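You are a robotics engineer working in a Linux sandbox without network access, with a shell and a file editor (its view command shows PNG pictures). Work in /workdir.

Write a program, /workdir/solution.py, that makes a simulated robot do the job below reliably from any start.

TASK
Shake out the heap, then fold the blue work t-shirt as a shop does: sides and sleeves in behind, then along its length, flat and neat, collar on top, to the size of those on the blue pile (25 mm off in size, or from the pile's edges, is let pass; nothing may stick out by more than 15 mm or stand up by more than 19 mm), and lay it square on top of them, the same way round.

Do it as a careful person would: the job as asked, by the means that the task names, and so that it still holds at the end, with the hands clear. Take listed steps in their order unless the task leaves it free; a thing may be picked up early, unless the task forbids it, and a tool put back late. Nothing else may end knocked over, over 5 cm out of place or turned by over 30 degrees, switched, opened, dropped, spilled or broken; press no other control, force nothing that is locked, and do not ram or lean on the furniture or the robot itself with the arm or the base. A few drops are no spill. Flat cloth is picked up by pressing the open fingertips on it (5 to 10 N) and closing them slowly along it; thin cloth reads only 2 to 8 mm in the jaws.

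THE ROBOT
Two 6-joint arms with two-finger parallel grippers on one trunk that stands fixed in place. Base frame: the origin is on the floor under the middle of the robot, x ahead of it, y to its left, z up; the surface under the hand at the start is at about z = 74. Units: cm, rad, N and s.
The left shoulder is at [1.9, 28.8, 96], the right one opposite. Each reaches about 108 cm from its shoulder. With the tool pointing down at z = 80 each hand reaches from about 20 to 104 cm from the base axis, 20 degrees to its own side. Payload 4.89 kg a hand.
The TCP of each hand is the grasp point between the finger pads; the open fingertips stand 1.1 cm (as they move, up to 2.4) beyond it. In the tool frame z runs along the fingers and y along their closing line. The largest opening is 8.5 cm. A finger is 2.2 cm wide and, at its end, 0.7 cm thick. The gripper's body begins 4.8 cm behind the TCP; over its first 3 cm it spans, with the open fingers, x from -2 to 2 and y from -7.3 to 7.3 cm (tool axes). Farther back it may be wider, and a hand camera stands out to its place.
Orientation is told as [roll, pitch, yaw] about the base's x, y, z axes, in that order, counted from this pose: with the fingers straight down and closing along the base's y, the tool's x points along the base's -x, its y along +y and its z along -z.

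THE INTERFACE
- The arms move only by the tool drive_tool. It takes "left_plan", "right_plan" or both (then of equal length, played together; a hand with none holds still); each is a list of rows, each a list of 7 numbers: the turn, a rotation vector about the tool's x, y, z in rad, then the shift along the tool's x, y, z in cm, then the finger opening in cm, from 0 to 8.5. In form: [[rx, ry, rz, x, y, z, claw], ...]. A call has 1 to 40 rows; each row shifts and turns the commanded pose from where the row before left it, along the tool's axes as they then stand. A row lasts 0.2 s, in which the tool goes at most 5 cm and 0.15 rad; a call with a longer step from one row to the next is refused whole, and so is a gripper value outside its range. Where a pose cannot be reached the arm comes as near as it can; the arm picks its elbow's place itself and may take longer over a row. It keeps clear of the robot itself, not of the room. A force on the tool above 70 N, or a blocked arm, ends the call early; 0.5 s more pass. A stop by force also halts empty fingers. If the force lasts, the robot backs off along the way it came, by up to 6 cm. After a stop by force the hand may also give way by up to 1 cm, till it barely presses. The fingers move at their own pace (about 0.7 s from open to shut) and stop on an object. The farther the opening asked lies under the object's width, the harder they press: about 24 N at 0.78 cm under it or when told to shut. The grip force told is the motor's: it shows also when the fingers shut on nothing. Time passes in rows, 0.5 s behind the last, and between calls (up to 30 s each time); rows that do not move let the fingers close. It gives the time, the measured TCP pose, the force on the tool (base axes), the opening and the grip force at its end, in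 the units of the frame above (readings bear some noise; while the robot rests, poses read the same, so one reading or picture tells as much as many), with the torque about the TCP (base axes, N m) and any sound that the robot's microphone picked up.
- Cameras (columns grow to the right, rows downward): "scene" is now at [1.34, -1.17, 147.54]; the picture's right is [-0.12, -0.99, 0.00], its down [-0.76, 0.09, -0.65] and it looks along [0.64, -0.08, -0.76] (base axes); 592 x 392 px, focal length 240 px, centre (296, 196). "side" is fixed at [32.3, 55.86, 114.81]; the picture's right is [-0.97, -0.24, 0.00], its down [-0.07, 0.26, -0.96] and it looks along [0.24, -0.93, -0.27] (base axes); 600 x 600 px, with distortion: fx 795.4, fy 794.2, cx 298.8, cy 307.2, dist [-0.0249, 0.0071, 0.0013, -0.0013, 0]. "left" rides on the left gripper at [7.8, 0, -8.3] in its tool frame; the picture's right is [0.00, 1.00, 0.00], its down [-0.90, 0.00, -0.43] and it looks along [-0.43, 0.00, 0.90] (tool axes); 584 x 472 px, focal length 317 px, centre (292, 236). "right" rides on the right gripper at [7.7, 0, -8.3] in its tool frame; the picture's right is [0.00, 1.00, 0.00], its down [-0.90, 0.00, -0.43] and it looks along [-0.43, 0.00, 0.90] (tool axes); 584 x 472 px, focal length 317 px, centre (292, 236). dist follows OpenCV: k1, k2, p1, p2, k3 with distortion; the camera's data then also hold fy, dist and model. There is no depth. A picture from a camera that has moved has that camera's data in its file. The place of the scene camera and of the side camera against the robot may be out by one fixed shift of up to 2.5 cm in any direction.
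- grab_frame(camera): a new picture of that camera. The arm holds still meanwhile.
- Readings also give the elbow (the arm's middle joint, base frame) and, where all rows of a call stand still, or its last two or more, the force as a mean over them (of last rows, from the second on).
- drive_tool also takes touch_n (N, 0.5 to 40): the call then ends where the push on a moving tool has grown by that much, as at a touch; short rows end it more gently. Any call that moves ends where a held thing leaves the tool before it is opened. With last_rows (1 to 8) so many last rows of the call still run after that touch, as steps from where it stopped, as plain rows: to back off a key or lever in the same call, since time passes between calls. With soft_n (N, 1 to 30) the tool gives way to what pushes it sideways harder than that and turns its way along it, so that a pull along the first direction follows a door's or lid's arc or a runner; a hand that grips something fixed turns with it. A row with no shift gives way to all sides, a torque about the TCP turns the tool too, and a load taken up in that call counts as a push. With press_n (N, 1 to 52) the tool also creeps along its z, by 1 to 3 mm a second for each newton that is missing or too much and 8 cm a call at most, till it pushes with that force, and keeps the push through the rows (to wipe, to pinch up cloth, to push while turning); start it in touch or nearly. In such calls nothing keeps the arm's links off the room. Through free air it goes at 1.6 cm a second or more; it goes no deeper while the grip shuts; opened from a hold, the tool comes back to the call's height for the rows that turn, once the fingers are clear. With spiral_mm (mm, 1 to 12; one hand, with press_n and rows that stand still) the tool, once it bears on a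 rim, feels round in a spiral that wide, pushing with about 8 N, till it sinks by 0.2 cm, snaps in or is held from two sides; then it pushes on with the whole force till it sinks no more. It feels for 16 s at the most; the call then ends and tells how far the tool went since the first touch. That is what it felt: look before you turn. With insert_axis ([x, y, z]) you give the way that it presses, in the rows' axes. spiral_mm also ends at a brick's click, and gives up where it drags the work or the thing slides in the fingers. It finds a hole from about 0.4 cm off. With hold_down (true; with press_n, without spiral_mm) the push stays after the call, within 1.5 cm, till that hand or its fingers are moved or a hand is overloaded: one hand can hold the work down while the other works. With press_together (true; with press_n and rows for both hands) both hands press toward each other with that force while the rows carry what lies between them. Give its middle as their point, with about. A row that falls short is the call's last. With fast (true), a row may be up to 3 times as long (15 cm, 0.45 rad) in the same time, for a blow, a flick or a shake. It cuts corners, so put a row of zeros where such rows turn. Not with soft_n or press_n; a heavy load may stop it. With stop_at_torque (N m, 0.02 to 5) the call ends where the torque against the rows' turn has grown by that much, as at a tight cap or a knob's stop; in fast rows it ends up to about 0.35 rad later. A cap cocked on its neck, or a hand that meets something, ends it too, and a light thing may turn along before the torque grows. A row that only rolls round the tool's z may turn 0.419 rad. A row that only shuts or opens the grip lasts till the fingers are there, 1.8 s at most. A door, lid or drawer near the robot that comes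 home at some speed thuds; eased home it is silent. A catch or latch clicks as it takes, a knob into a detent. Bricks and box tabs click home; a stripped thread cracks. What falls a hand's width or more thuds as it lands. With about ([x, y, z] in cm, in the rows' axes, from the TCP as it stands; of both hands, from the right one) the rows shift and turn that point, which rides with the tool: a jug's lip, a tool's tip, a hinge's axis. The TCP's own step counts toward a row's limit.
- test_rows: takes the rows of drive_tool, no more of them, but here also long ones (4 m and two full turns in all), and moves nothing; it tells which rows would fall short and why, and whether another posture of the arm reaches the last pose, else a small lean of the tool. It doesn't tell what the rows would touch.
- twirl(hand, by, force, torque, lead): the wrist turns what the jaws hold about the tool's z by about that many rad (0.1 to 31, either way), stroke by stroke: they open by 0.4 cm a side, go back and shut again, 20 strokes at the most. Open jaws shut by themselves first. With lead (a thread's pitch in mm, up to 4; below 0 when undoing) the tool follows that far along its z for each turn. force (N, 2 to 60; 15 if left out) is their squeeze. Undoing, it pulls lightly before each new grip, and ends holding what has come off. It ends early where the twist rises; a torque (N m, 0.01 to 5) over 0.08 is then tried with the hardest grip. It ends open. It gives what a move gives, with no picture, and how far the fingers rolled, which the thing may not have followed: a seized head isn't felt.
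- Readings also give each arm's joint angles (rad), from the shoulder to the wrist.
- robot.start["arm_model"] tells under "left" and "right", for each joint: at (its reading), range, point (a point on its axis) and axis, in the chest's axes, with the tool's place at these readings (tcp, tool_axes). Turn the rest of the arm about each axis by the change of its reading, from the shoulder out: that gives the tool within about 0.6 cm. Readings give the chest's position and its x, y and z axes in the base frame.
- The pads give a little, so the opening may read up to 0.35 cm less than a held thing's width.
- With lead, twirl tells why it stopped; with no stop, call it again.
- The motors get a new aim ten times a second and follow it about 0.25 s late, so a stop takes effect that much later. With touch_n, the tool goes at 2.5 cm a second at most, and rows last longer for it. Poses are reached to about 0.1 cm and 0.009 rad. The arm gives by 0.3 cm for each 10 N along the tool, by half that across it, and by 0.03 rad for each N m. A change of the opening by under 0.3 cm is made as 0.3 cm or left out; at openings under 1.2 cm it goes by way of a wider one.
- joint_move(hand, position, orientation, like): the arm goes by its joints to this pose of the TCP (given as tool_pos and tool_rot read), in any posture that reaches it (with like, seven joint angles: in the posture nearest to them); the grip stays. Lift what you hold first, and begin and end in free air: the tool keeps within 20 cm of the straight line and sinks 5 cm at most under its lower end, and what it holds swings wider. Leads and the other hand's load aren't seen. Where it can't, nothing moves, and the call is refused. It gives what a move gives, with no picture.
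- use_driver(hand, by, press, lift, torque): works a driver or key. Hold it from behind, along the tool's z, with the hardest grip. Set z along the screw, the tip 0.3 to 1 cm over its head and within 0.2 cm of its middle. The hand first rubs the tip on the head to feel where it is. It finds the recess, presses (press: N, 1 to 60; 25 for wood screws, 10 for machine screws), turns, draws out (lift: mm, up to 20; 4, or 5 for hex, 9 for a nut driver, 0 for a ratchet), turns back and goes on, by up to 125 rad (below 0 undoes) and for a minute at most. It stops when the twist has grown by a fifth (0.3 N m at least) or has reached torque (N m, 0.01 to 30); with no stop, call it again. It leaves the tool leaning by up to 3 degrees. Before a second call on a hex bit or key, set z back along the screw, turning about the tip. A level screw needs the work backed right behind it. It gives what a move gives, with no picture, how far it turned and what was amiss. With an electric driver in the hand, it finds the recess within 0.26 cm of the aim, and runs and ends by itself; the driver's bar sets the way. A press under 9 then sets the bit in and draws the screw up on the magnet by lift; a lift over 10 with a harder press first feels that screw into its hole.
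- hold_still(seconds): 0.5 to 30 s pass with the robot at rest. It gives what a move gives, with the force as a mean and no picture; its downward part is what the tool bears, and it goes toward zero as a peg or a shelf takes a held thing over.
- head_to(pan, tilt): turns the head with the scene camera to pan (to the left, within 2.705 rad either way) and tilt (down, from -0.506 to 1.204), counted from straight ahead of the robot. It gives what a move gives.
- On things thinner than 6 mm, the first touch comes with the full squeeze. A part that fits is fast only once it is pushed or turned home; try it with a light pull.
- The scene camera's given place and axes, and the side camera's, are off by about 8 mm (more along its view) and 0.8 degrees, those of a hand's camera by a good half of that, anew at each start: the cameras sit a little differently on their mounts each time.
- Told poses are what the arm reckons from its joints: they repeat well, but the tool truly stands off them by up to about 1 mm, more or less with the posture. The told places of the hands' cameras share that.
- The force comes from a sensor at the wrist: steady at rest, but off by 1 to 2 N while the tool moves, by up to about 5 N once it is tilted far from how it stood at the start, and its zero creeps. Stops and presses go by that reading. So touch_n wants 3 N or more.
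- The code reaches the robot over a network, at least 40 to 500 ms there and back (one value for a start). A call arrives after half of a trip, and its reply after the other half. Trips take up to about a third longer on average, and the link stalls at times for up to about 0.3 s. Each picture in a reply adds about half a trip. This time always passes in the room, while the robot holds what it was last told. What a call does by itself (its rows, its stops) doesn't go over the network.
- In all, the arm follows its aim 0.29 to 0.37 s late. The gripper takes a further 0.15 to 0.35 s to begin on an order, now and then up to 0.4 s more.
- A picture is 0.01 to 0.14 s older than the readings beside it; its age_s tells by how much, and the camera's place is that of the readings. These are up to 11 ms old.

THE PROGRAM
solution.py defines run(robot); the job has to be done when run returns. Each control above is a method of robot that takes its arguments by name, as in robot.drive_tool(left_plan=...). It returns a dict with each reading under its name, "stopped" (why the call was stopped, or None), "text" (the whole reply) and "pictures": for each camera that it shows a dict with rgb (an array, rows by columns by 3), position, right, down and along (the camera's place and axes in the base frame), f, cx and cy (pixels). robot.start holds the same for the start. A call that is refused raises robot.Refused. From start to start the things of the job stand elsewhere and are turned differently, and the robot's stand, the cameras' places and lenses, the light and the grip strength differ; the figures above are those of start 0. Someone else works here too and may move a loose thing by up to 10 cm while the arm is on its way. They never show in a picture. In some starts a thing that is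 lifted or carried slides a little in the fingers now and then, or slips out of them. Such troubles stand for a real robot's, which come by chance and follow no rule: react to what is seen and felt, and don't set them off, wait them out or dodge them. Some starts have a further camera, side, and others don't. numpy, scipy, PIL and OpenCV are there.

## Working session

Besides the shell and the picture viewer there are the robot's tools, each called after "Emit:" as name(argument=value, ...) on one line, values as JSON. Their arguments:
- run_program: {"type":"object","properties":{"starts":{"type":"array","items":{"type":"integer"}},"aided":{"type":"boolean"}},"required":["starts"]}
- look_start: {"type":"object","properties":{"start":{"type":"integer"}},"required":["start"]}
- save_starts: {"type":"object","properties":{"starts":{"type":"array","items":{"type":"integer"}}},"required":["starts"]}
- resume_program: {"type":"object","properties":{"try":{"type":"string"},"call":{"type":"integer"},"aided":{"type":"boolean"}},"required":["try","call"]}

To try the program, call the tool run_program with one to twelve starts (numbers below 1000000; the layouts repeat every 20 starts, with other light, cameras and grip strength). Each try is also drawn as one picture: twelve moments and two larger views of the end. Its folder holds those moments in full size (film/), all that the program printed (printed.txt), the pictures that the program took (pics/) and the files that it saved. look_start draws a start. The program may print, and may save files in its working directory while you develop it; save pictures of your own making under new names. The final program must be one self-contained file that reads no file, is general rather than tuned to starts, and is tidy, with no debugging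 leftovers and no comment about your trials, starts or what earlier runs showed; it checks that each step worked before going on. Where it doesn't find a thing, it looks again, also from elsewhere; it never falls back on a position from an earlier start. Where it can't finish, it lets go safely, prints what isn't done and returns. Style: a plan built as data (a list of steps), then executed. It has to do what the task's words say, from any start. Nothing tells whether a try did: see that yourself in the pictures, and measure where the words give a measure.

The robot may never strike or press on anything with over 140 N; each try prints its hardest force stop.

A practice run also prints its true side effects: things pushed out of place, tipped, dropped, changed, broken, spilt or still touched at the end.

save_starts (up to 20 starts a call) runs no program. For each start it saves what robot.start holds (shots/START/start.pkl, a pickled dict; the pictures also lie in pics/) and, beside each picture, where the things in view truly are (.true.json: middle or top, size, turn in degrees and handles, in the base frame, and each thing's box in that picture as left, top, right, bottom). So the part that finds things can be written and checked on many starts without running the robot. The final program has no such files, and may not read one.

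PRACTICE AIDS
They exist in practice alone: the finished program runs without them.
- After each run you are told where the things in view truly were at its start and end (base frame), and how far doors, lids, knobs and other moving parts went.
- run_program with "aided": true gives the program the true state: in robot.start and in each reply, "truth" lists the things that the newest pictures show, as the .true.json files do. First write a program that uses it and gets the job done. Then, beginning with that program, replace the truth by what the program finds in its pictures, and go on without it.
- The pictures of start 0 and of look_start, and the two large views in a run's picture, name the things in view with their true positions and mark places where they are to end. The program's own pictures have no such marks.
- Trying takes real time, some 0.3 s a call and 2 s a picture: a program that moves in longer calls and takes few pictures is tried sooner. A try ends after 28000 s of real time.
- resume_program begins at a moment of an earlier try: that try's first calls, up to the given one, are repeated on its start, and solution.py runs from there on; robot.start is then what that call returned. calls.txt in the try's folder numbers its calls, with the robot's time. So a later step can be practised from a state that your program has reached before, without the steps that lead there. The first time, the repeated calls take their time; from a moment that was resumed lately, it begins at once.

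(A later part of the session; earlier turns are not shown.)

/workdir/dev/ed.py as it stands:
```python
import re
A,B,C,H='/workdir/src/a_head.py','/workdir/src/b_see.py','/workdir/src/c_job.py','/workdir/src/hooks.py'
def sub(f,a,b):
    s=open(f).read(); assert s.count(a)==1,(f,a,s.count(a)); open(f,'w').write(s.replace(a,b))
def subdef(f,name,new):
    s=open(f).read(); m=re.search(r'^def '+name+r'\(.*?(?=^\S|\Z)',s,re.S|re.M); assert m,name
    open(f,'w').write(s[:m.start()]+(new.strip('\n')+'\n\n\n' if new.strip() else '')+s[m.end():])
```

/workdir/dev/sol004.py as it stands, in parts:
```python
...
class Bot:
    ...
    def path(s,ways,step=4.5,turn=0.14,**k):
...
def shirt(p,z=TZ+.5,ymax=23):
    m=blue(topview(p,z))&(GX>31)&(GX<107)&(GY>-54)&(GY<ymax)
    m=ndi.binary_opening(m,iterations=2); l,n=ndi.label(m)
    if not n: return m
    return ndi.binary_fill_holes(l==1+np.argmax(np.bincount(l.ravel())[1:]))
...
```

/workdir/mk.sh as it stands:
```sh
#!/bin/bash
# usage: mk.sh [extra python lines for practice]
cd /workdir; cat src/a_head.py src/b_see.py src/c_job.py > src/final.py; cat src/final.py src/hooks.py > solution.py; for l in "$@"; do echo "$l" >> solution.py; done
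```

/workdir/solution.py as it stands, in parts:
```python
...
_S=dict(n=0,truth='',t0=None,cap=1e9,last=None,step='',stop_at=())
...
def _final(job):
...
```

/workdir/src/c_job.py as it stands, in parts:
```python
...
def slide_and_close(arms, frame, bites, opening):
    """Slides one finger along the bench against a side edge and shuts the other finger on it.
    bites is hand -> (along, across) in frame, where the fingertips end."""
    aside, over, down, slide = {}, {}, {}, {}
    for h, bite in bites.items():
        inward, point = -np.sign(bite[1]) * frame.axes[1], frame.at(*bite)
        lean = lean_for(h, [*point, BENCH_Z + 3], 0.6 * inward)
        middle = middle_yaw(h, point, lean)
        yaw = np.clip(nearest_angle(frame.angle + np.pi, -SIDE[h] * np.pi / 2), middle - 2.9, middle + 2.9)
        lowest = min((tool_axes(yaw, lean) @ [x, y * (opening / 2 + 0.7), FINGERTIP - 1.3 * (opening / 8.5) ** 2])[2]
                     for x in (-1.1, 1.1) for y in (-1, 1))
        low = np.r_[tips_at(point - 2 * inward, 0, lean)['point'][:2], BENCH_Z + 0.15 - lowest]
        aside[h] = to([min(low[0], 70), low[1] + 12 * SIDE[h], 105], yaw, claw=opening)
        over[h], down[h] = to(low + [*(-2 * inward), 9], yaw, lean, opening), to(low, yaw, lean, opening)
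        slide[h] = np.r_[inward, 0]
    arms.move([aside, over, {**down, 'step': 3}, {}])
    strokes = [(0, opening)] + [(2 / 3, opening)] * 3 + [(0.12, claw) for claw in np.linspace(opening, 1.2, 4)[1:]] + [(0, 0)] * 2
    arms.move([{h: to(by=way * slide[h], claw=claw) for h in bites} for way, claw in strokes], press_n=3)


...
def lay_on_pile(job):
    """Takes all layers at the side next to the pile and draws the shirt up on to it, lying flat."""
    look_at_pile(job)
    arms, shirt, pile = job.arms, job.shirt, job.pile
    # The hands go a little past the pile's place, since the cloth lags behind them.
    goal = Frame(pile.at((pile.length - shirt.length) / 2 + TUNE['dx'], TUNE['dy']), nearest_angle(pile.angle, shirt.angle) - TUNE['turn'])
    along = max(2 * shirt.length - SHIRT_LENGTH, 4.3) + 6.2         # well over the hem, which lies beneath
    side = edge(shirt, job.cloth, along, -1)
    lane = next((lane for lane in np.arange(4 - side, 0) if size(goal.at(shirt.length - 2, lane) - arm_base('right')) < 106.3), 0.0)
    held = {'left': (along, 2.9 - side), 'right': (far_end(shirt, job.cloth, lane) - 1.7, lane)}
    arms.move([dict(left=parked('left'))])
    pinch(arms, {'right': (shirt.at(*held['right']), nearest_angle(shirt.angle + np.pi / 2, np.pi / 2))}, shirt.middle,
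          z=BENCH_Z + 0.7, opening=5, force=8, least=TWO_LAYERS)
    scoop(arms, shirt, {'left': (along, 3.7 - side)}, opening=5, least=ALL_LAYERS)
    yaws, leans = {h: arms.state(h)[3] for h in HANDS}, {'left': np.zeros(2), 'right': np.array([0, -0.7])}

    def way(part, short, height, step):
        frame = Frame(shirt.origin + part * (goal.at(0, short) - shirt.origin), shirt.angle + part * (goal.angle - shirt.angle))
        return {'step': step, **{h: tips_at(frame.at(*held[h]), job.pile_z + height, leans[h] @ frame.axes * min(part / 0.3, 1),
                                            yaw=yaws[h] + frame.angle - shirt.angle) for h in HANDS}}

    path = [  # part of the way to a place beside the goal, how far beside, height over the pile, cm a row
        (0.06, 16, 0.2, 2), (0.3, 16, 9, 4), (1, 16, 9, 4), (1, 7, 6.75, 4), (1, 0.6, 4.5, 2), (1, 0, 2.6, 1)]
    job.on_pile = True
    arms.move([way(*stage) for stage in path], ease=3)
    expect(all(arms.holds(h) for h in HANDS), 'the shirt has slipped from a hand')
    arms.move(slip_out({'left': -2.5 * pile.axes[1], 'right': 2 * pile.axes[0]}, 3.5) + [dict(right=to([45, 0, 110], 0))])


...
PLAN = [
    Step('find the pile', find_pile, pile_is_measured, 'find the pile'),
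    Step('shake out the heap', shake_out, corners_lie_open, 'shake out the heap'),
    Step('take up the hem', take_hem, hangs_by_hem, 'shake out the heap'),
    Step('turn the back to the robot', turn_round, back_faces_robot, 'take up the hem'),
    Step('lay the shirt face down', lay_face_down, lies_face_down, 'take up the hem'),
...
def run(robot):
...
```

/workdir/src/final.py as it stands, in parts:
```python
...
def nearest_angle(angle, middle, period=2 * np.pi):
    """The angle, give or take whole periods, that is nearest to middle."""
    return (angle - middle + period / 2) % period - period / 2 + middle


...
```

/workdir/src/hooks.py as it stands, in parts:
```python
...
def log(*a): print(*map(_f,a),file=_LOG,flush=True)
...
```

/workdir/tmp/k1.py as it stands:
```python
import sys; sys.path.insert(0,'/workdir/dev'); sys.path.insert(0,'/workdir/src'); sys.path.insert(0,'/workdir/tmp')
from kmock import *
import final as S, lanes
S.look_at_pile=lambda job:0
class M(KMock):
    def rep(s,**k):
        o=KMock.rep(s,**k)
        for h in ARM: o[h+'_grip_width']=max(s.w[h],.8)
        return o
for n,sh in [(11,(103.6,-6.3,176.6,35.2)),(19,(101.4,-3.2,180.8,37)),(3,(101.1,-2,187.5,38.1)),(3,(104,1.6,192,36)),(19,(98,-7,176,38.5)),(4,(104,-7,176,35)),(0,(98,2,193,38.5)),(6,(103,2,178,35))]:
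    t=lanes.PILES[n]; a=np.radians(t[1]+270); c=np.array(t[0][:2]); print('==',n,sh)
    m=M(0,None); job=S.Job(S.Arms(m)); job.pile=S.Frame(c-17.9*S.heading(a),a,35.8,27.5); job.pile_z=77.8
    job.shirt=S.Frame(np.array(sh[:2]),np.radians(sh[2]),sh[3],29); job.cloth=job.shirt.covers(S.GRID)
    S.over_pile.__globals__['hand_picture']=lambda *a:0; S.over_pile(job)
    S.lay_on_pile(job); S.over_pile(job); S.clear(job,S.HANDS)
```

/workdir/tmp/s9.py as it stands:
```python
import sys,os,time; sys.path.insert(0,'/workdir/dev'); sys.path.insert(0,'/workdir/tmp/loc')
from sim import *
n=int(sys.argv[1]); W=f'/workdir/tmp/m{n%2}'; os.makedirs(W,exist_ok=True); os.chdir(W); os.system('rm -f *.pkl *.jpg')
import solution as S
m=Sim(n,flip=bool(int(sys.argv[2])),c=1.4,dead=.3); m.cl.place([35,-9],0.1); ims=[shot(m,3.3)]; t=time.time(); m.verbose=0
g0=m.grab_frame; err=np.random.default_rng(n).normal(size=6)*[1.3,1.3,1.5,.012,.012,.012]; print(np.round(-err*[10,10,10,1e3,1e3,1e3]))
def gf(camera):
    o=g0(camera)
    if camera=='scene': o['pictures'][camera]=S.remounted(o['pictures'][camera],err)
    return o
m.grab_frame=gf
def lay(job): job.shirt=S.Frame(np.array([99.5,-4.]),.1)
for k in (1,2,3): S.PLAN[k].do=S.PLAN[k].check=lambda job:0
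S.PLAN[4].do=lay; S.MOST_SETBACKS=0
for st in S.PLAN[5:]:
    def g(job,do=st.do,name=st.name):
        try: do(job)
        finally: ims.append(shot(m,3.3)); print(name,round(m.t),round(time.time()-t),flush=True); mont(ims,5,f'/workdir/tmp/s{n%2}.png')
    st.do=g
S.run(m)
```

```bash
cd /workdir; python - <<'EOF'
import sys; sys.path.insert(0,'dev')
from ed import *
sub(C,"nearest_angle(shirt.angle + np.pi / 2, np.pi / 2))","nearest_angle(shirt.angle + np.pi / 2, -np.pi / 2))")
EOF
./mk.sh; python tmp/k1.py; grep -n "nearest_angle" src/c_job.py
```

```text
== 11 (103.6, -6.3, 176.6, 35.2)
call 6 ['scoop', 'lay_on_pile', '<module>'] {'arms': (5, [3.3, 7.0, 4.0])}
call 8 ['<module>'] {'arms': (2, [3.7, 3.0, 4.0])}
== 19 (101.4, -3.2, 180.8, 37)
== 3 (101.1, -2, 187.5, 38.1)
== 3 (104, 1.6, 192, 36)
== 19 (98, -7, 176, 38.5)
== 4 (104, -7, 176, 35)
call 6 ['scoop', 'lay_on_pile', '<module>'] {'arms': (5, [2.6, 7.0, 4.0])}
call 8 ['<module>'] {'arms': (2, [3.5, 3.0, 4.0])}
== 0 (98, 2, 193, 38.5)
== 6 (103, 2, 178, 35)
60:            radial = nearest_angle(angle_of(lean), yaw, np.pi)
94:        yaw = np.clip(nearest_angle(frame.angle + np.pi, -SIDE[h] * np.pi / 2), middle - 2.9, middle + 2.9)
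150:    yaw = nearest_angle(angle_of(tip - anchor) + np.pi / 2, 0, np.pi)
450:    goal = Frame(pile.at((pile.length - shirt.length) / 2 + TUNE['dx'], TUNE['dy']), nearest_angle(pile.angle, shirt.angle) - TUNE['turn'])
456:    pinch(arms, {'right': (shirt.at(*held['right']), nearest_angle(shirt.angle + np.pi / 2, -np.pi / 2))}, shirt.middle,
552:    strip, misfit = collar_frame(cloth, nearest_angle(job.shirt.angle, 0, np.pi))
559:    folded, misfit = collar_frame(cloth, nearest_angle(job.shirt.angle, np.pi, np.pi))
```

```bash
cd /workdir; sed -i 's/low\[1\] + 12 \* SIDE\[h\]/low[1] + 16 * SIDE[h]/' src/c_job.py; ./mk.sh; python tmp/k1.py | grep -c call; ./mk.sh "_S.update(cap=290,go_on=['evenly','size of'],profile=1,stop_at=('lay_on_pile',),by_start=[dict(pat=0),dict(pat=6)])"; cp solution.py tmp/loc/; cat > tmp/s10.py <<'EOF'
exec(open('/workdir/tmp/s9.py').read().replace("S.run(m)","S.PLAN[-1].check=lambda job:(S._S.update(ok=1),S._final(job)); S.run(m)"))
EOF
python tmp/s10.py 13 0; tail -n 22 tmp/m1/log.txt | cut -c1-160;  cp src/c_job.py tmp/c_job_023.py
```

```text
2
[-24.  40. -14.  -1. -16.  -5.]
fold in one side and sleeve 50 32
fold in the other side and sleeve 79 53
fold along the length 100 71
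call 77 ['move', 'lay_on_pile', 'g', 'g'] {'arms': (3, [3.5, 6.0, 7.0])}
lay the shirt on the pile 131 99
The shirt lies folded on the pile.
#75 t=114.8 dt=5.0 n=8 r=2 |[38.0,46.0,132.0] w=4.0 F=[0,0,0] |[63.3,2.9,76.6] w=1.32 F=[1,0,0] 
#76 t=118.1 dt=3.3 n=13 r=6 |[83.0,8.6,77.6] w=5.0 F=[0,0,0] |[63.3,2.9,76.6] w=1.32 F=[1,0,0] 
#77 t=122.1 dt=4.0 n=9 r=3 |[83.2,6.2,77.6] w=1.32 F=[0,0,0] |[63.3,2.9,76.6] w=1.32 F=[1,0,0] 
#78 t=127.8 dt=5.7 n=25 r=10 |[59.6,53.4,82.7] w=1.32 F=[0,0,0] |[39.8,49.1,82.2] w=1.32 F=[0,0,0] 
#79 t=130.7 dt=2.9 n=11 r=4 |[59.2,55.6,95.0] w=3.5 F=[0,0,0] |[45.0,-0.0,110.0] w=3.5 F=[0,0,0] 
FINAL F(76.5,47.1,187.5deg,36.9x27.5)
#80 t=132.6 dt=1.9 n=6 r=0 |[58.2,38.4,109.5] w=8.5 F=[0,0,0] |[45.0,-0.0,110.0] w=3.5 F=[0,0,0] 
#82 t=133.5 dt=0.9 n=1 r=0 |[58.3,44.1,109.4] w=8.5 F=[0,0,0] |[45.0,-0.0,110.0] w=3.5 F=[0,0,0] 
#84 t=134.4 dt=0.9 n=1 r=0 |[58.3,49.9,109.7] w=8.5 F=[0,0,0] |[45.0,-0.0,110.0] w=3.5 F=[0,0,0] 
STEREO 85
#86 t=136.1 dt=1.7 n=5 r=0 |[64.3,54.9,82.1] w=0.0 F=[0,0,0] |[45.0,-0.0,110.0] w=3.5 F=[0,0,0] 
#87 t=141.1 dt=5.0 n=6 r=0 |[64.3,55.0,80.3] w=0.0 F=[0,0,0] |[45.0,-0.0,110.0] w=3.5 F=[0,0,0] 
#88 t=142.0 dt=0.9 n=1 r=1 |[64.3,55.0,90.3] w=6.0 F=[0,0,0] |[45.0,-0.0,110.0] w=3.5 F=[0,0,0] 
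#89 t=143.7 dt=1.7 n=5 r=0 |[43.1,51.5,82.2] w=0.0 F=[0,0,0] |[45.0,-0.0,110.0] w=3.5 F=[0,0,0] 
#90 t=148.7 dt=5.0 n=6 r=0 |[43.1,51.5,80.3] w=0.0 F=[0,0,0] |[45.0,-0.0,110.0] w=3.5 F=[0,0,0] 
#91 t=149.6 dt=0.9 n=1 r=0 |[43.1,51.5,90.3] w=6.0 F=[0,0,0] |[45.0,-0.0,110.0] w=3.5 F=[0,0,0] 
#92 t=150.9 dt=1.3 n=3 r=0 |[58.2,38.4,109.5] w=8.5 F=[0,0,0] |[45.0,-0.0,110.0] w=3.5 F=[0,0,0] 
#94 t=151.8 dt=0.9 n=1 r=0 |[58.3,44.1,109.4] w=8.5 F=[0,0,0] |[45.0,-0.0,110.0] w=3.5 F=[0,0,0] 
#96 t=152.7 dt=0.9 n=1 r=0 |[58.2,49.9,109.7] w=8.5 F=[0,0,0] |[45.0,-0.0,110.0] w=3.5 F=[0,0,0] 
STEREO 97
#98 t=153.8 dt=1.1 n=2 r=0 |[58.2,49.9,109.7] w=4.5 F=[0,0,0] |[45.0,-0.0,110.0] w=4.5 F=[0,0,0] 
#99 t=155.7 dt=1.9 n=6 r=0 |[38.0,46.0,132.0] w=4.0 F=[0,0,0] |[38.0,-38.0,132.0] w=4.0 F=[0,0,0] 
```

Emit:
run_program(starts=[43,63,59,79,51,49,50,46,57,52,42,55], aided=true)

```text
start 43: the program ran to its end; ended at 444 s after 180 calls; force stops 0; side effects: none; picture: runs/023_start43/film.png
truly, at the start (base frame, cm): blue work t-shirt middle [59.6, -7.5, 78.1], its own corners (two of the hem, then the upper outer ends) [[69.1, -6.2, 74.9], [58.8, -9.7, 74.1], [68.2, 3.2, 74.8], [67.2, -14.0, 74.1]], the middle of its top edge [49.0, -4.0, 74.4], 12% lying open; folded work t-shirt middle [59.7, 42.6, 76.9], turned -108.0 degrees; folded work t-shirt middle [59.7, 42.7, 74.9], turned -111.0 degrees
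truly, at the end (base frame, cm): blue work t-shirt middle [56.5, 42.9, 79.3], its own corners (two of the hem, then the upper outer ends) [[67.9, 43.3, 79.7], [64.4, 35.2, 79.5], [56.2, 37.6, 78.4], [57.3, 42.5, 78.9]], the middle of its top edge [74.7, 36.3, 78.1], 31% lying open
Could not lay the shirt face down: a sleeve does not lie out
The shirt lies folded on the pile.

start 63: the program ran to its end; ended at 417 s after 194 calls; force stops 0; side effects: none; picture: runs/023_start63/film.png
truly, at the start (base frame, cm): blue work t-shirt middle [59.6, -7.5, 78.1], its own corners (two of the hem, then the upper outer ends) [[69.1, -6.2, 74.9], [58.8, -9.7, 74.1], [68.2, 3.2, 74.8], [67.2, -13.9, 74.1]], the middle of its top edge [49.0, -4.0, 74.4], 12% lying open
truly, at the end (base frame, cm): blue work t-shirt middle [57.0, 43.4, 79.2], its own corners (two of the hem, then the upper outer ends) [[69.0, 44.7, 78.5], [67.1, 31.6, 78.8], [64.9, 41.2, 79.3], [58.8, 49.2, 78.9]], the middle of its top edge [75.7, 37.4, 78.1], 31% lying open
Could not lay the shirt face down: a sleeve does not lie out
The shirt lies folded on the pile.

start 59: the program ran to its end; ended at 319 s after 144 calls; force stops 0; side effects: none; picture: runs/023_start59/film.png
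truly, at the start (base frame, cm): blue work t-shirt middle [58.4, -4.5, 78.1], its own corners (two of the hem, then the upper outer ends) [[48.9, -5.8, 74.9], [59.2, -2.3, 74.1], [49.8, -15.2, 74.8], [50.8, 1.9, 74.1]], the middle of its top edge [69.0, -8.0, 74.4], 12% lying open; folded work t-shirt middle [60.7, 44.8, 76.9], turned -108.0 degrees; folded work t-shirt middle [60.7, 44.8, 74.9], turned -111.0 degrees
truly, at the end (base frame, cm): blue work t-shirt middle [57.0, 45.2, 79.2], its own corners (two of the hem, then the upper outer ends) [[70.3, 49.4, 79.2], [67.2, 40.2, 79.2], [54.2, 38.4, 79.2], [59.0, 42.6, 78.4]], the middle of its top edge [74.5, 37.6, 78.1], 31% lying open; folded work t-shirt middle [60.7, 44.8, 76.9], turned -108.0 degrees; folded work t-shirt middle [60.7, 44.8, 74.9], turned -111.0 degrees

start 79: the program ran to its end; ended at 370 s after 158 calls; force stops 0; side effects: none; picture: runs/023_start79/film.png
truly, at the start (base frame, cm): blue work t-shirt middle [58.4, -4.5, 78.1], its own corners (two of the hem, then the upper outer ends) [[48.9, -5.8, 74.9], [59.2, -2.3, 74.1], [49.8, -15.2, 74.8], [50.8, 1.9, 74.1]], the middle of its top edge [69.0, -8.0, 74.4], 12% lying open
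truly, at the end (base frame, cm): blue work t-shirt middle [58.5, 44.9, 79.3], its own corners (two of the hem, then the upper outer ends) [[74.0, 44.3, 78.7], [69.9, 37.5, 79.3], [55.8, 41.3, 80.4], [58.0, 50.7, 80.0]], the middle of its top edge [75.3, 39.2, 78.1], 28% lying open
The shirt lies folded on the pile.

start 51: the program ran to its end; ended at 328 s after 158 calls; force stops 0; side effects: none; picture: runs/023_start51/film.png
truly, at the start (base frame, cm): blue work t-shirt middle [59.6, -7.5, 78.1], its own corners (two of the hem, then the upper outer ends) [[69.1, -6.2, 74.9], [58.8, -9.7, 74.1], [68.2, 3.2, 74.8], [67.2, -14.0, 74.1]], the middle of its top edge [49.0, -4.0, 74.4], 12% lying open; folded work t-shirt middle [58.3, 42.4, 76.9], turned -95.0 degrees; folded work t-shirt middle [58.8, 41.1, 74.9], turned -98.0 degrees
truly, at the end (base frame, cm): blue work t-shirt middle [55.0, 42.6, 79.2], its own corners (two of the hem, then the upper outer ends) [[67.1, 48.6, 79.1], [64.6, 37.1, 79.8], [58.4, 40.6, 78.4], [60.6, 40.1, 80.4]], the middle of its top edge [74.6, 41.1, 78.1], 31% lying open
The shirt lies folded on the pile.

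start 49: the program ran to its end; ended at 353 s after 170 calls; force stops 0; side effects: none; picture: runs/023_start49/film.png
truly, at the start (base frame, cm): blue work t-shirt middle [58.6, -5.4, 78.6], its own corners (two of the hem, then the upper outer ends) [[48.8, -1.1, 74.2], [52.0, -3.0, 74.1], [49.0, -9.3, 77.0], [49.0, -8.0, 74.4]], the middle of its top edge [64.4, -7.5, 81.9], 12% lying open; folded work t-shirt middle [59.5, 42.0, 76.9], turned -79.0 degrees; folded work t-shirt middle [60.0, 42.0, 74.9], turned -82.0 degrees
truly, at the end (base frame, cm): blue work t-shirt middle [57.6, 41.5, 79.3], its own corners (two of the hem, then the upper outer ends) [[68.1, 47.6, 78.9], [69.7, 38.6, 79.2], [60.4, 36.1, 79.6], [58.4, 42.1, 79.1]], the middle of its top edge [76.0, 45.8, 78.1], 28% lying open
The shirt lies folded on the pile.

start 50: the program ran to its end; ended at 397 s after 173 calls; force stops 0; side effects: none; picture: runs/023_start50/film.png
truly, at the start (base frame, cm): blue work t-shirt middle [59.4, -6.6, 78.6], its own corners (two of the hem, then the upper outer ends) [[69.2, -10.9, 74.2], [66.0, -9.0, 74.1], [69.0, -2.7, 77.0], [69.0, -4.1, 74.4]], the middle of its top edge [53.6, -4.5, 81.9], 12% lying open; folded work t-shirt middle [59.9, 41.9, 76.9], turned -76.0 degrees; folded work t-shirt middle [60.3, 41.6, 74.9], turned -79.0 degrees
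truly, at the end (base frame, cm): blue work t-shirt middle [57.5, 40.3, 79.2], its own corners (two of the hem, then the upper outer ends) [[66.7, 47.7, 79.1], [69.1, 40.1, 79.3], [58.6, 35.8, 79.7], [63.2, 39.5, 79.9]], the middle of its top edge [76.7, 44.0, 78.1], 29% lying open
The shirt lies folded on the pile.

start 46: the program ran to its end; ended at 467 s after 173 calls; force stops 0; side effects: none; picture: runs/023_start46/film.png
truly, at the start (base frame, cm): blue work t-shirt middle [59.4, -6.6, 78.6], its own corners (two of the hem, then the upper outer ends) [[69.2, -10.9, 74.2], [66.0, -9.0, 74.1], [69.0, -2.7, 77.0], [69.0, -4.0, 74.4]], the middle of its top edge [53.6, -4.5, 81.9], 12% lying open; folded work t-shirt middle [58.5, 43.1, 76.9], turned -95.0 degrees; folded work t-shirt middle [58.9, 41.7, 74.9], turned -98.0 degrees
truly, at the end (base frame, cm): blue work t-shirt middle [56.0, 43.9, 79.2], its own corners (two of the hem, then the upper outer ends) [[67.1, 48.5, 78.7], [67.1, 38.9, 78.3], [60.2, 43.1, 78.4], [57.3, 47.2, 79.6]], the middle of its top edge [75.6, 41.8, 78.1], 31% lying open
The shirt lies folded on the pile.

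start 57: the program ran to its end; ended at 386 s after 180 calls; force stops 0; side effects: none; picture: runs/023_start57/film.png
truly, at the start (base frame, cm): blue work t-shirt middle [59.6, -7.5, 78.1], its own corners (two of the hem, then the upper outer ends) [[69.1, -6.2, 74.9], [58.8, -9.7, 74.1], [68.2, 3.2, 74.8], [67.2, -14.0, 74.1]], the middle of its top edge [49.0, -4.0, 74.4], 12% lying open; folded work t-shirt middle [57.4, 42.8, 76.9], turned -88.0 degrees; folded work t-shirt middle [58.0, 42.1, 74.9], turned -91.0 degrees
truly, at the end (base frame, cm): blue work t-shirt middle [56.4, 43.2, 79.4], its own corners (two of the hem, then the upper outer ends) [[67.2, 49.3, 79.6], [68.8, 40.0, 78.9], [55.8, 37.3, 80.4], [57.8, 48.4, 79.4]], the middle of its top edge [75.1, 44.9, 78.1], 29% lying open
Could not lay the shirt face down: the shirt does not lie flat
The shirt lies folded on the pile.

start 52: the program ran to its end; ended at 348 s after 161 calls; force stops 0; side effects: none; picture: runs/023_start52/film.png
truly, at the start (base frame, cm): blue work t-shirt middle [58.4, -4.5, 78.1], its own corners (two of the hem, then the upper outer ends) [[48.9, -5.8, 74.9], [59.2, -2.3, 74.1], [49.8, -15.2, 74.8], [50.8, 1.9, 74.1]], the middle of its top edge [69.0, -8.0, 74.4], 12% lying open; folded work t-shirt middle [58.3, 43.2, 76.9], turned -92.0 degrees; folded work t-shirt middle [58.9, 42.1, 74.9], turned -94.0 degrees
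truly, at the end (base frame, cm): blue work t-shirt middle [56.9, 43.6, 79.2], its own corners (two of the hem, then the upper outer ends) [[69.9, 47.0, 78.8], [70.8, 35.3, 79.2], [63.3, 43.0, 79.2], [59.1, 50.0, 78.9]], the middle of its top edge [74.3, 43.9, 78.1], 29% lying open
The shirt lies folded on the pile.

start 42: the program ran to its end; ended at 296 s after 141 calls; force stops 0; side effects: ws shirt is still touched; picture: runs/023_start42/film.png
truly, at the start (base frame, cm): blue work t-shirt middle [58.4, -4.5, 78.1], its own corners (two of the hem, then the upper outer ends) [[48.9, -5.8, 74.9], [59.2, -2.3, 74.1], [49.8, -15.2, 74.8], [50.8, 1.9, 74.1]], the middle of its top edge [69.0, -8.0, 74.4], 12% lying open; folded work t-shirt middle [59.3, 40.5, 76.9], turned -91.0 degrees; folded work t-shirt middle [59.9, 39.5, 74.9], turned -94.0 degrees
truly, at the end (base frame, cm): blue work t-shirt middle [46.5, -4.0, 121.3], its own corners (two of the hem, then the upper outer ends) [[41.4, 22.9, 94.9], [47.2, -13.0, 80.4], [39.5, -23.0, 118.2], [45.9, 20.5, 147.8]], the middle of its top edge [45.3, -18.1, 148.5], 9% lying open
Could not take up the hem: stopped in row 11 (left hand): the held thing left the tool; the commanded pose is now the measured one
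Could not take up the hem: no pair of corners lies open

start 55: the program ran to its end; ended at 337 s after 149 calls; force stops 0; side effects: none; picture: runs/023_start55/film.png
truly, at the start (base frame, cm): blue work t-shirt middle [59.6, -7.5, 78.1], its own corners (two of the hem, then the upper outer ends) [[69.1, -6.2, 74.9], [58.8, -9.7, 74.1], [68.2, 3.2, 74.8], [67.2, -14.0, 74.1]], the middle of its top edge [49.0, -4.0, 74.4], 12% lying open; folded work t-shirt middle [58.0, 42.0, 76.9], turned -83.0 degrees; folded work t-shirt middle [58.5, 41.9, 74.9], turned -86.0 degrees
truly, at the end (base frame, cm): blue work t-shirt middle [54.0, 39.2, 79.0], its own corners (two of the hem, then the upper outer ends) [[65.5, 38.3, 79.5], [62.9, 28.8, 78.9], [60.0, 32.9, 78.4], [60.6, 44.1, 78.8]], the middle of its top edge [73.6, 43.1, 78.1], 32% lying open; folded work t-shirt middle [58.0, 42.0, 76.9], turned -83.0 degrees; folded work t-shirt middle [58.5, 41.9, 74.9], turned -86.0 degrees
```

```bash
cd /workdir; cat > tmp/sum.sh <<'EOF'
for d in runs/$1_start*; do echo "== $d"; grep -E "VARIANT|SETBACK|CHECK|CRASH|CAP|hang |  print" $d/log.txt | cut -c1-140 | tr '\n' ';' | sed 's/  */ /g'; echo; grep -E "edges" $d/log.txt | cut -c1-200;  grep -E "crease" $d/log.txt | cut -c1-26 | tr '\n' ';'; echo; grep -E "collar" $d/log.txt | grep -v "F(7[0-9]\.[0-9],[345][0-9]" | cut -c1-220; sed -n '/STEP fold_length/,$p' $d/log.txt | grep "pic left" | cut -c1-20 | tr '\n' ' '; grep "pile F" $d/log.txt | tail -n 1; done
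EOF
bash tmp/sum.sh 023
```

```text
== runs/023_start42
VARIANT {'pat': 6}; print [16.6,-0.3]; hang 39.75 False 67.81 print False;SETBACK take_hem stopped in row 11 (left hand): the held thing left the tool; the commanded pose is now the measured one; hang 51.25 False 35.66 print False;SETBACK take_hem no pair of corners lies open; hang 43.25 False 72.39 print False; hang 66.75 False 48.49 print False;CAP;

  pile F(77.4,40.0,178.5deg,35.8x27.6) 77.81
== runs/023_start43
VARIANT {'pat': 6}; print [16.5,-0.3]; hang 35.5 False 69.76 print False; hang 68.75 True 45.04 print False;CHECK FAILED lay_face_down a sleeve does not lie out;recheck failed turn_round the shirt does not hang open from its hem; hang 52.25 False 66.41 print False; hang 66.0 True 45.73 print False; print [16.7,0.3];
  edges F(34.8,-8.0,1.9deg,67.9x0.0) ((22.0,20.3),(25.1,25.7),(30.7,24.1),(28.7,22.6),(23.4,22.7),(23.1,22.9),(23.3,22.9),(23.1,23.2),(22.4,22.9))
  edges F(35.1,-6.2,2.7deg,66.8x0.0) ((21.9,22.4),(27.7,29.1),(29.2,28.4),(25.5,25.5),(23.9,23.9),(24.0,23.8),(24.1,23.7),(23.5,23.5),(22.5,22.8))
  edges F(35.1,-6.2,2.7deg,66.8x0.0) ((13.4,22.2),(13.5,28.9),(13.6,28.2),(13.8,25.5),(14.1,23.7),(14.5,23.5),(14.6,23.0),(14.0,22.8),(12.7,22.1))
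  crease 1 [13.4,14.1] (13;  crease 1 [13.8,14.6] (13;  crease -1 [13.6,13.0] (1;
  collar (F(35.6,-6.7,3.2deg,68.0x27.7),0.22) ((13.1,13.5),(13.5,13.8),(13.6,13.8),(13.6,13.7),(13.8,13.8),(14.0,13.6),(14.1,13.7),(14.0,13.8),(13.7,13.6),(12.9,13.5),(11.5,13.4))
  collar (F(101.5,-3.2,181.7deg,37.0x28.7),0.27) ((13.6,13.3),(14.0,13.8),(14.3,14.0),(14.1,14.6),(14.2,14.3),(14.0,14.5))
#143 pic left [78.5, #158 pic left [82.5, #174 pic left [82.1,   pile F(76.7,36.8,162.0deg,35.8x27.5) 77.82
== runs/023_start46
VARIANT {'pat': 0}; print [16.5,-0.3]; hang 46.5 False 76.68 print True; hang 51.5 False 71.19 print False; hang 67.5 True 45.39 print True; hang 67.5 True 44.43 print False; print [15.3,-0.2];
  edges F(33.9,-7.5,1.9deg,68.8x0.0) ((22.2,22.5),(28.9,28.7),(29.4,27.4),(26.6,25.4),(23.9,23.9),(23.8,24.0),(23.8,23.9),(23.8,23.5),(23.3,23.7))
  edges F(33.9,-7.5,1.9deg,68.8x0.0) ((14.0,21.8),(14.1,27.9),(14.1,27.2),(13.9,25.1),(14.1,23.2),(13.8,23.0),(13.8,22.7),(13.5,22.2),(13.3,21.9))
  crease 1 [13.6,13.5] (13;  crease 1 [14.1,13.7] (14;  crease -1 [14.1,13.8] (1;  crease -1 [13.7,13.6] (1;
  collar (F(34.4,-7.1,1.4deg,68.7x27.6),0.26) ((13.0,14.0),(13.6,14.2),(13.7,13.8),(13.5,13.7),(13.6,13.6),(13.7,13.8),(13.6,13.9),(13.4,14.1),(13.5,14.0),(13.4,13.9),(13.0,13.5))
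  collar (F(100.6,-6.6,179.9deg,37.8x28.6),0.35) ((12.9,13.6),(13.9,14.4),(14.1,14.1),(14.1,14.1),(13.9,14.6),(13.9,14.4))
#136 pic left [78.2, #151 pic left [82.6, #167 pic left [82.1,   pile F(76.5,41.1,175.0deg,35.9x27.6) 77.85
== runs/023_start49
VARIANT {'pat': 6}; print [16.6,-0.4]; hang 43.75 False 78.61 print True; hang 53.75 False 68.84 print False; hang 66.75 True 47.11 print True; hang 68.25 True 47.27 print False; print [15.2,0.2];
  edges F(35.2,-13.8,7.8deg,68.7x0.0) ((22.2,22.0),(29.4,27.8),(29.4,27.1),(25.8,24.2),(24.2,23.4),(24.3,23.7),(24.3,23.8),(24.1,23.8),(24.0,23.9))
  edges F(35.2,-13.8,7.8deg,68.7x0.0) ((13.4,21.5),(13.3,27.1),(13.6,27.1),(13.6,24.0),(13.8,22.8),(14.0,22.8),(13.9,22.7),(13.6,22.5),(13.4,22.4))
  crease 1 [13.6,13.7] (13;  crease 1 [13.5,13.9] (13;  crease -1 [12.2,12.5] (1;
  collar (F(35.5,-12.7,6.3deg,68.8x25.9),0.16) ((12.6,12.3),(12.6,12.4),(12.8,12.7),(12.9,13.0),(13.0,13.0),(13.2,13.1),(13.1,13.1),(13.0,13.1),(12.6,12.8),(12.4,12.4),(11.7,12.4))
  collar (F(100.5,-4.8,185.3deg,36.5x26.7),0.31) ((12.9,12.2),(12.9,13.2),(13.0,13.5),(13.2,13.4),(13.4,13.4))
#133 pic left [78.8, #148 pic left [82.5,   pile F(77.2,45.5,191.5deg,35.9x27.6) 77.75
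== runs/023_start50
VARIANT {'pat': 6}; print [16.5,-0.4]; hang 42.0 False 74.8 print False; hang 51.5 False 67.69 print False; hang 65.25 True 47.75 print True; hang 67.25 True 50.81 print False; print [15.1,1.4];
  edges F(36.1,-15.9,12.5deg,67.7x0.0) ((20.7,23.3),(26.5,28.5),(31.6,27.0),(26.5,25.0),(23.0,23.7),(22.9,23.9),(23.2,23.9),(23.3,23.6),(23.5,23.0))
  edges F(36.1,-15.9,12.5deg,67.7x0.0) ((13.1,22.8),(13.1,28.2),(13.2,26.8),(13.2,24.7),(13.4,23.6),(13.5,23.6),(13.1,23.6),(12.6,23.3),(12.7,22.7))
  crease 1 [13.1,11.8] (13;  crease 1 [13.2,13.0] (13;  crease -1 [11.3,12.6] (1;
  collar (F(36.2,-14.3,10.5deg,68.1x25.6),0.14) ((11.2,12.6),(11.5,12.5),(11.9,12.6),(12.2,12.5),(12.6,12.6),(12.9,12.8),(13.1,12.9),(12.9,13.0),(12.7,12.8),(12.2,12.7),(12.1,12.2))
  collar (F(101.5,-3.3,190.5deg,37.3x26.1),0.41) ((10.7,12.4),(12.5,12.8),(12.9,13.0),(13.0,13.0),(13.1,13.1),(13.3,12.8))
#136 pic left [79.0, #151 pic left [82.5, #167 pic left [82.1,   pile F(77.4,45.8,193.5deg,35.8x27.5) 77.8
== runs/023_start51
VARIANT {'pat': 6}; print [16.6,-0.4]; hang 36.75 False 67.72 print False; hang 69.0 False 46.32 print False; hang 69.0 True 44.63 print False; print [16.8,-0.8];
  edges F(33.5,-6.1,1.8deg,68.9x0.0) ((22.6,21.5),(25.7,27.6),(31.3,28.8),(29.5,26.0),(24.0,23.3),(23.9,23.6),(23.7,23.8),(23.7,23.9),(23.0,23.5))
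  edges F(33.5,-6.1,1.8deg,68.9x0.0) ((14.1,21.0),(14.0,27.3),(14.0,28.5),(14.0,25.8),(14.0,23.1),(14.0,23.1),(14.2,23.3),(13.9,23.1),(13.8,22.7))
  crease 1 [14.1,13.5] (14;  crease 1 [14.0,14.0] (14;  crease -1 [13.6,13.7] (1;
  collar (F(33.5,-5.7,0.8deg,69.3x28.0),0.49) ((13.8,14.4),(13.7,14.3),(13.9,14.1),(13.8,14.0),(14.0,13.8),(14.1,13.9),(14.0,14.0),(13.9,13.8),(14.1,13.6),(13.8,13.0),(13.4,12.6))
  collar (F(99.4,-4.9,179.3deg,37.9x28.9),0.29) ((13.4,14.3),(14.3,15.0),(14.3,14.7),(14.4,14.4),(14.0,14.3),(14.3,14.2))
#121 pic left [78.4, #136 pic left [81.9,   pile F(76.3,40.7,174.5deg,36.0x27.7) 77.85
== runs/023_start52
VARIANT {'pat': 0}; print [16.5,-0.3]; hang 44.5 False 80.01 print False; hang 52.25 False 74.81 print False; hang 66.0 True 47.95 print False; print [15.9,-0.4];
  edges F(34.7,-6.5,4.6deg,68.0x0.0) ((21.0,23.7),(26.4,29.0),(28.5,27.7),(27.1,25.7),(23.1,23.8),(23.0,23.8),(23.1,23.5),(23.0,22.9),(22.3,21.9))
  edges F(34.7,-6.5,4.6deg,68.0x0.0) ((13.0,23.2),(13.1,28.8),(13.2,27.5),(13.3,25.6),(13.6,23.6),(13.7,23.4),(14.3,23.1),(14.4,22.7),(13.9,21.9))
  crease 1 [12.8,13.8] (12;  crease 1 [13.3,14.3] (13;  crease -1 [13.9,13.8] (1;  crease -1 [14.0,13.3] (1;
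  collar (F(35.3,-8.1,7.1deg,68.0x27.6),0.41) ((13.9,13.4),(13.9,13.6),(13.9,13.7),(13.7,13.9),(13.7,13.9),(13.6,13.9),(13.5,13.8),(13.7,13.6),(13.6,13.1),(13.3,12.0),(12.5,10.8))
  collar (F(99.6,0.8,188.6deg,34.7x28.6),0.59) ((13.7,13.2),(14.0,13.7),(14.1,14.4),(14.3,14.3),(14.5,14.3))
#124 pic left [78.2, #139 pic left [82.1, #155 pic left [81.7,   pile F(76.4,42.3,178.0deg,35.9x27.5) 77.69
== runs/023_start55
VARIANT {'pat': 0}; print [16.5,-0.4]; hang 46.75 False 77.9 print False; hang 51.25 False 72.22 print False; hang 66.25 True 46.1 print False;CHECK FAILED lay_on_pile the shirt juts out from the pile;
  edges F(33.9,-9.1,3.5deg,69.1x0.0) ((21.9,22.5),(28.1,29.0),(29.3,28.6),(26.0,26.0),(23.8,23.5),(23.6,23.5),(23.6,23.5),(23.3,23.7),(23.0,23.3))
  edges F(33.9,-9.1,3.5deg,69.1x0.0) ((13.4,21.9),(13.6,28.7),(13.7,28.5),(13.8,26.0),(14.0,23.3),(14.1,23.5),(14.3,23.5),(14.3,23.5),(13.7,23.1))
  crease 1 [13.4,14.1] (13;  crease 1 [13.4,13.9] (13;  crease 1 [13.7,14.4] (13;  crease -1 [13.4,13.5] (1;  crease -1 [13.4,13.4] (1;
  collar (F(34.4,-9.7,4.5deg,68.4x27.4),0.25) ((13.1,12.8),(13.4,13.0),(13.4,13.5),(13.4,13.7),(13.4,13.9),(13.7,13.9),(13.7,13.9),(13.8,13.8),(13.9,13.5),(13.8,12.7),(12.9,12.7))
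  collar (F(100.7,-4.7,185.0deg,37.0x28.3),0.39) ((12.4,13.3),(14.1,13.7),(14.1,13.8),(14.1,14.1),(14.1,14.3),(13.8,14.3))
#126 pic left [78.2, #141 pic left [82.2,   pile F(76.1,43.9,186.0deg,35.9x27.6) 77.79
== runs/023_start57
VARIANT {'pat': 6}; print [16.6,-0.3]; hang 38.5 False 70.71 print False; hang 67.25 True 44.29 print False;CHECK FAILED lay_face_down the shirt does not lie flat;recheck failed turn_round the shirt does not hang open from its hem; hang 53.75 False 66.85 print False; hang 66.0 True 46.27 print False; print [15.5,-1.2];
  edges F(34.0,-7.0,1.7deg,67.3x0.0) ((22.2,21.0),(29.4,25.6),(28.7,23.8),(26.5,21.6),(23.0,21.3),(23.0,21.8),(23.5,22.8),(23.5,23.5),(23.6,23.5))
  edges F(33.8,-7.9,5.2deg,67.2x0.0) ((21.0,23.2),(26.7,28.5),(29.1,27.1),(25.2,25.3),(23.1,23.9),(22.9,24.0),(23.0,24.0),(23.4,23.8),(23.3,23.2))
  edges F(33.8,-7.9,5.2deg,67.2x0.0) ((13.3,21.7),(13.4,27.8),(13.5,26.8),(13.6,24.8),(13.6,23.0),(13.7,23.0),(13.8,22.6),(13.5,22.2),(12.7,21.5))
  crease 1 [13.1,12.8] (13;  crease 1 [13.5,13.8] (13;  crease -1 [13.6,13.2] (1;
  collar (F(34.4,-8.1,5.2deg,68.3x27.8),0.28) ((13.4,13.7),(13.7,13.8),(13.7,13.8),(13.8,13.8),(13.8,14.1),(13.9,14.1),(13.9,14.0),(13.9,13.8),(13.6,13.3),(13.1,13.1),(12.5,12.6))
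  collar (F(100.1,-1.7,185.2deg,36.1x27.7),0.43) ((13.2,12.9),(13.5,13.4),(13.9,13.4),(14.0,13.7),(14.1,14.0))
#143 pic left [78.3, #158 pic left [82.1, #174 pic left [82.1,   pile F(75.5,43.5,183.0deg,35.9x27.5) 77.8
== runs/023_start59
VARIANT {'pat': 6}; print [16.6,-0.4]; hang 47.75 False 73.89 print False; hang 71.75 False 43.25 print False; hang 73.25 True 47.65 print False;CHECK FAILED lay_on_pile the shirt juts out from the pile;
  edges F(33.0,-3.9,0.4deg,68.9x0.0) ((22.6,21.1),(28.1,28.7),(31.6,28.4),(26.3,26.3),(23.7,24.1),(23.6,24.1),(23.8,23.9),(24.0,23.7),(23.5,23.5))
  edges F(33.0,-3.9,0.4deg,68.9x0.0) ((13.6,20.6),(13.8,28.4),(13.8,28.2),(13.7,26.0),(13.7,23.8),(13.6,23.9),(13.8,23.7),(13.8,23.2),(13.5,23.0))
  crease 1 [13.3,13.4] (13;  crease 1 [13.8,13.8] (13;  crease -1 [13.7,13.4] (1;
  collar (F(33.3,-3.9,-0.1deg,69.4x27.6),0.31) ((13.6,14.6),(13.6,14.1),(13.9,14.1),(13.7,13.8),(13.7,13.8),(13.7,13.6),(13.7,13.6),(13.7,13.6),(13.7,13.3),(13.5,13.3),(13.2,13.3))
  collar (F(99.1,-4.5,176.4deg,37.8x29.2),0.24) ((14.4,13.9),(14.8,14.8),(14.6,14.9),(14.5,14.6),(14.1,14.4),(13.5,14.6))
#121 pic left [78.5, #136 pic left [82.2,   pile F(77.9,39.1,161.5deg,36.3x27.6) 77.84
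== runs/023_start63
VARIANT {'pat': 0}; print [16.4,-0.3]; hang 37.0 False 70.74 print False; hang 58.5 False 54.68 print False; hang 66.0 True 44.95 print False;CHECK FAILED lay_face_down a sleeve does not lie out;recheck failed turn_round the shirt does not hang open from its hem; hang 69.25 False 37.97 print False; hang 68.0 True 48.83 print False; print [16.4,0.3];
  edges F(33.7,-9.2,5.6deg,68.7x0.0) ((20.8,20.6),(27.0,24.0),(26.4,24.9),(23.9,25.4),(22.6,23.7),(22.5,23.8),(22.2,23.5),(22.4,23.1),(23.0,22.6))
  edges F(33.7,-7.5,4.2deg,68.0x0.0) ((21.3,22.6),(28.0,28.4),(28.3,28.8),(25.5,26.0),(22.6,23.8),(22.5,23.8),(22.2,23.5),(22.4,23.1),(23.0,22.7))
  edges F(33.7,-7.5,4.2deg,68.0x0.0) ((14.3,22.1),(14.3,27.9),(14.2,28.6),(14.1,25.9),(14.3,23.4),(14.4,23.2),(14.1,23.0),(13.8,22.7),(13.3,22.2))
  crease 1 [13.7,13.3] (13;  crease 1 [14.2,14.1] (14;  crease -1 [14.3,13.5] (1;  crease -1 [13.5,13.3] (1;
  collar (F(33.6,-7.2,3.7deg,69.0x28.1),0.63) ((14.1,13.8),(14.1,14.4),(14.1,14.2),(13.9,14.1),(14.0,13.7),(14.2,13.6),(14.3,13.8),(14.1,13.9),(13.7,13.8),(13.4,13.3),(13.0,12.7))
  collar (F(99.2,-2.5,184.7deg,37.2x29.7),0.35) ((14.1,14.5),(14.8,14.8),(15.0,14.8),(14.8,14.8),(14.9,15.0),(14.9,14.7))
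#157 pic left [78.9, #172 pic left [81.9, #188 pic left [81.9,   pile F(76.9,36.9,162.0deg,35.8x27.4) 77.9
== runs/023_start79
VARIANT {'pat': 6}; print [16.4,-0.3]; hang 46.75 False 73.71 print False; hang 51.5 False 70.67 print False; hang 67.5 True 47.63 print False; print [17.3,-0.2];
  edges F(34.5,-2.7,-1.9deg,68.9x0.0) ((21.5,22.5),(28.7,28.6),(28.4,28.2),(25.4,25.7),(23.9,23.6),(23.9,23.9),(23.9,23.8),(23.7,23.8),(23.7,23.9))
  edges F(34.5,-2.7,-1.9deg,68.9x0.0) ((13.2,21.8),(13.1,27.9),(13.1,27.9),(12.9,25.2),(13.2,22.9),(13.2,22.6),(13.2,22.3),(13.2,22.1),(12.9,21.9))
  crease 1 [12.5,12.7] (12;  crease 1 [13.1,13.2] (13;  crease -1 [13.5,13.0] (1;
  collar (F(35.2,-3.3,-2.4deg,68.7x26.9),0.21) ((13.3,13.7),(13.5,13.7),(13.5,13.5),(13.5,13.2),(13.6,13.4),(13.5,13.5),(13.3,13.2),(13.3,13.0),(13.1,12.7),(12.8,12.4),(12.6,12.2))
  collar (F(99.9,-6.4,175.1deg,34.4x27.6),0.5) ((13.4,13.9),(13.6,13.9),(13.7,13.7),(13.7,13.8),(13.7,13.8))
#121 pic left [78.5, #136 pic left [81.9,   pile F(77.8,38.9,161.5deg,35.8x27.5) 77.86
```

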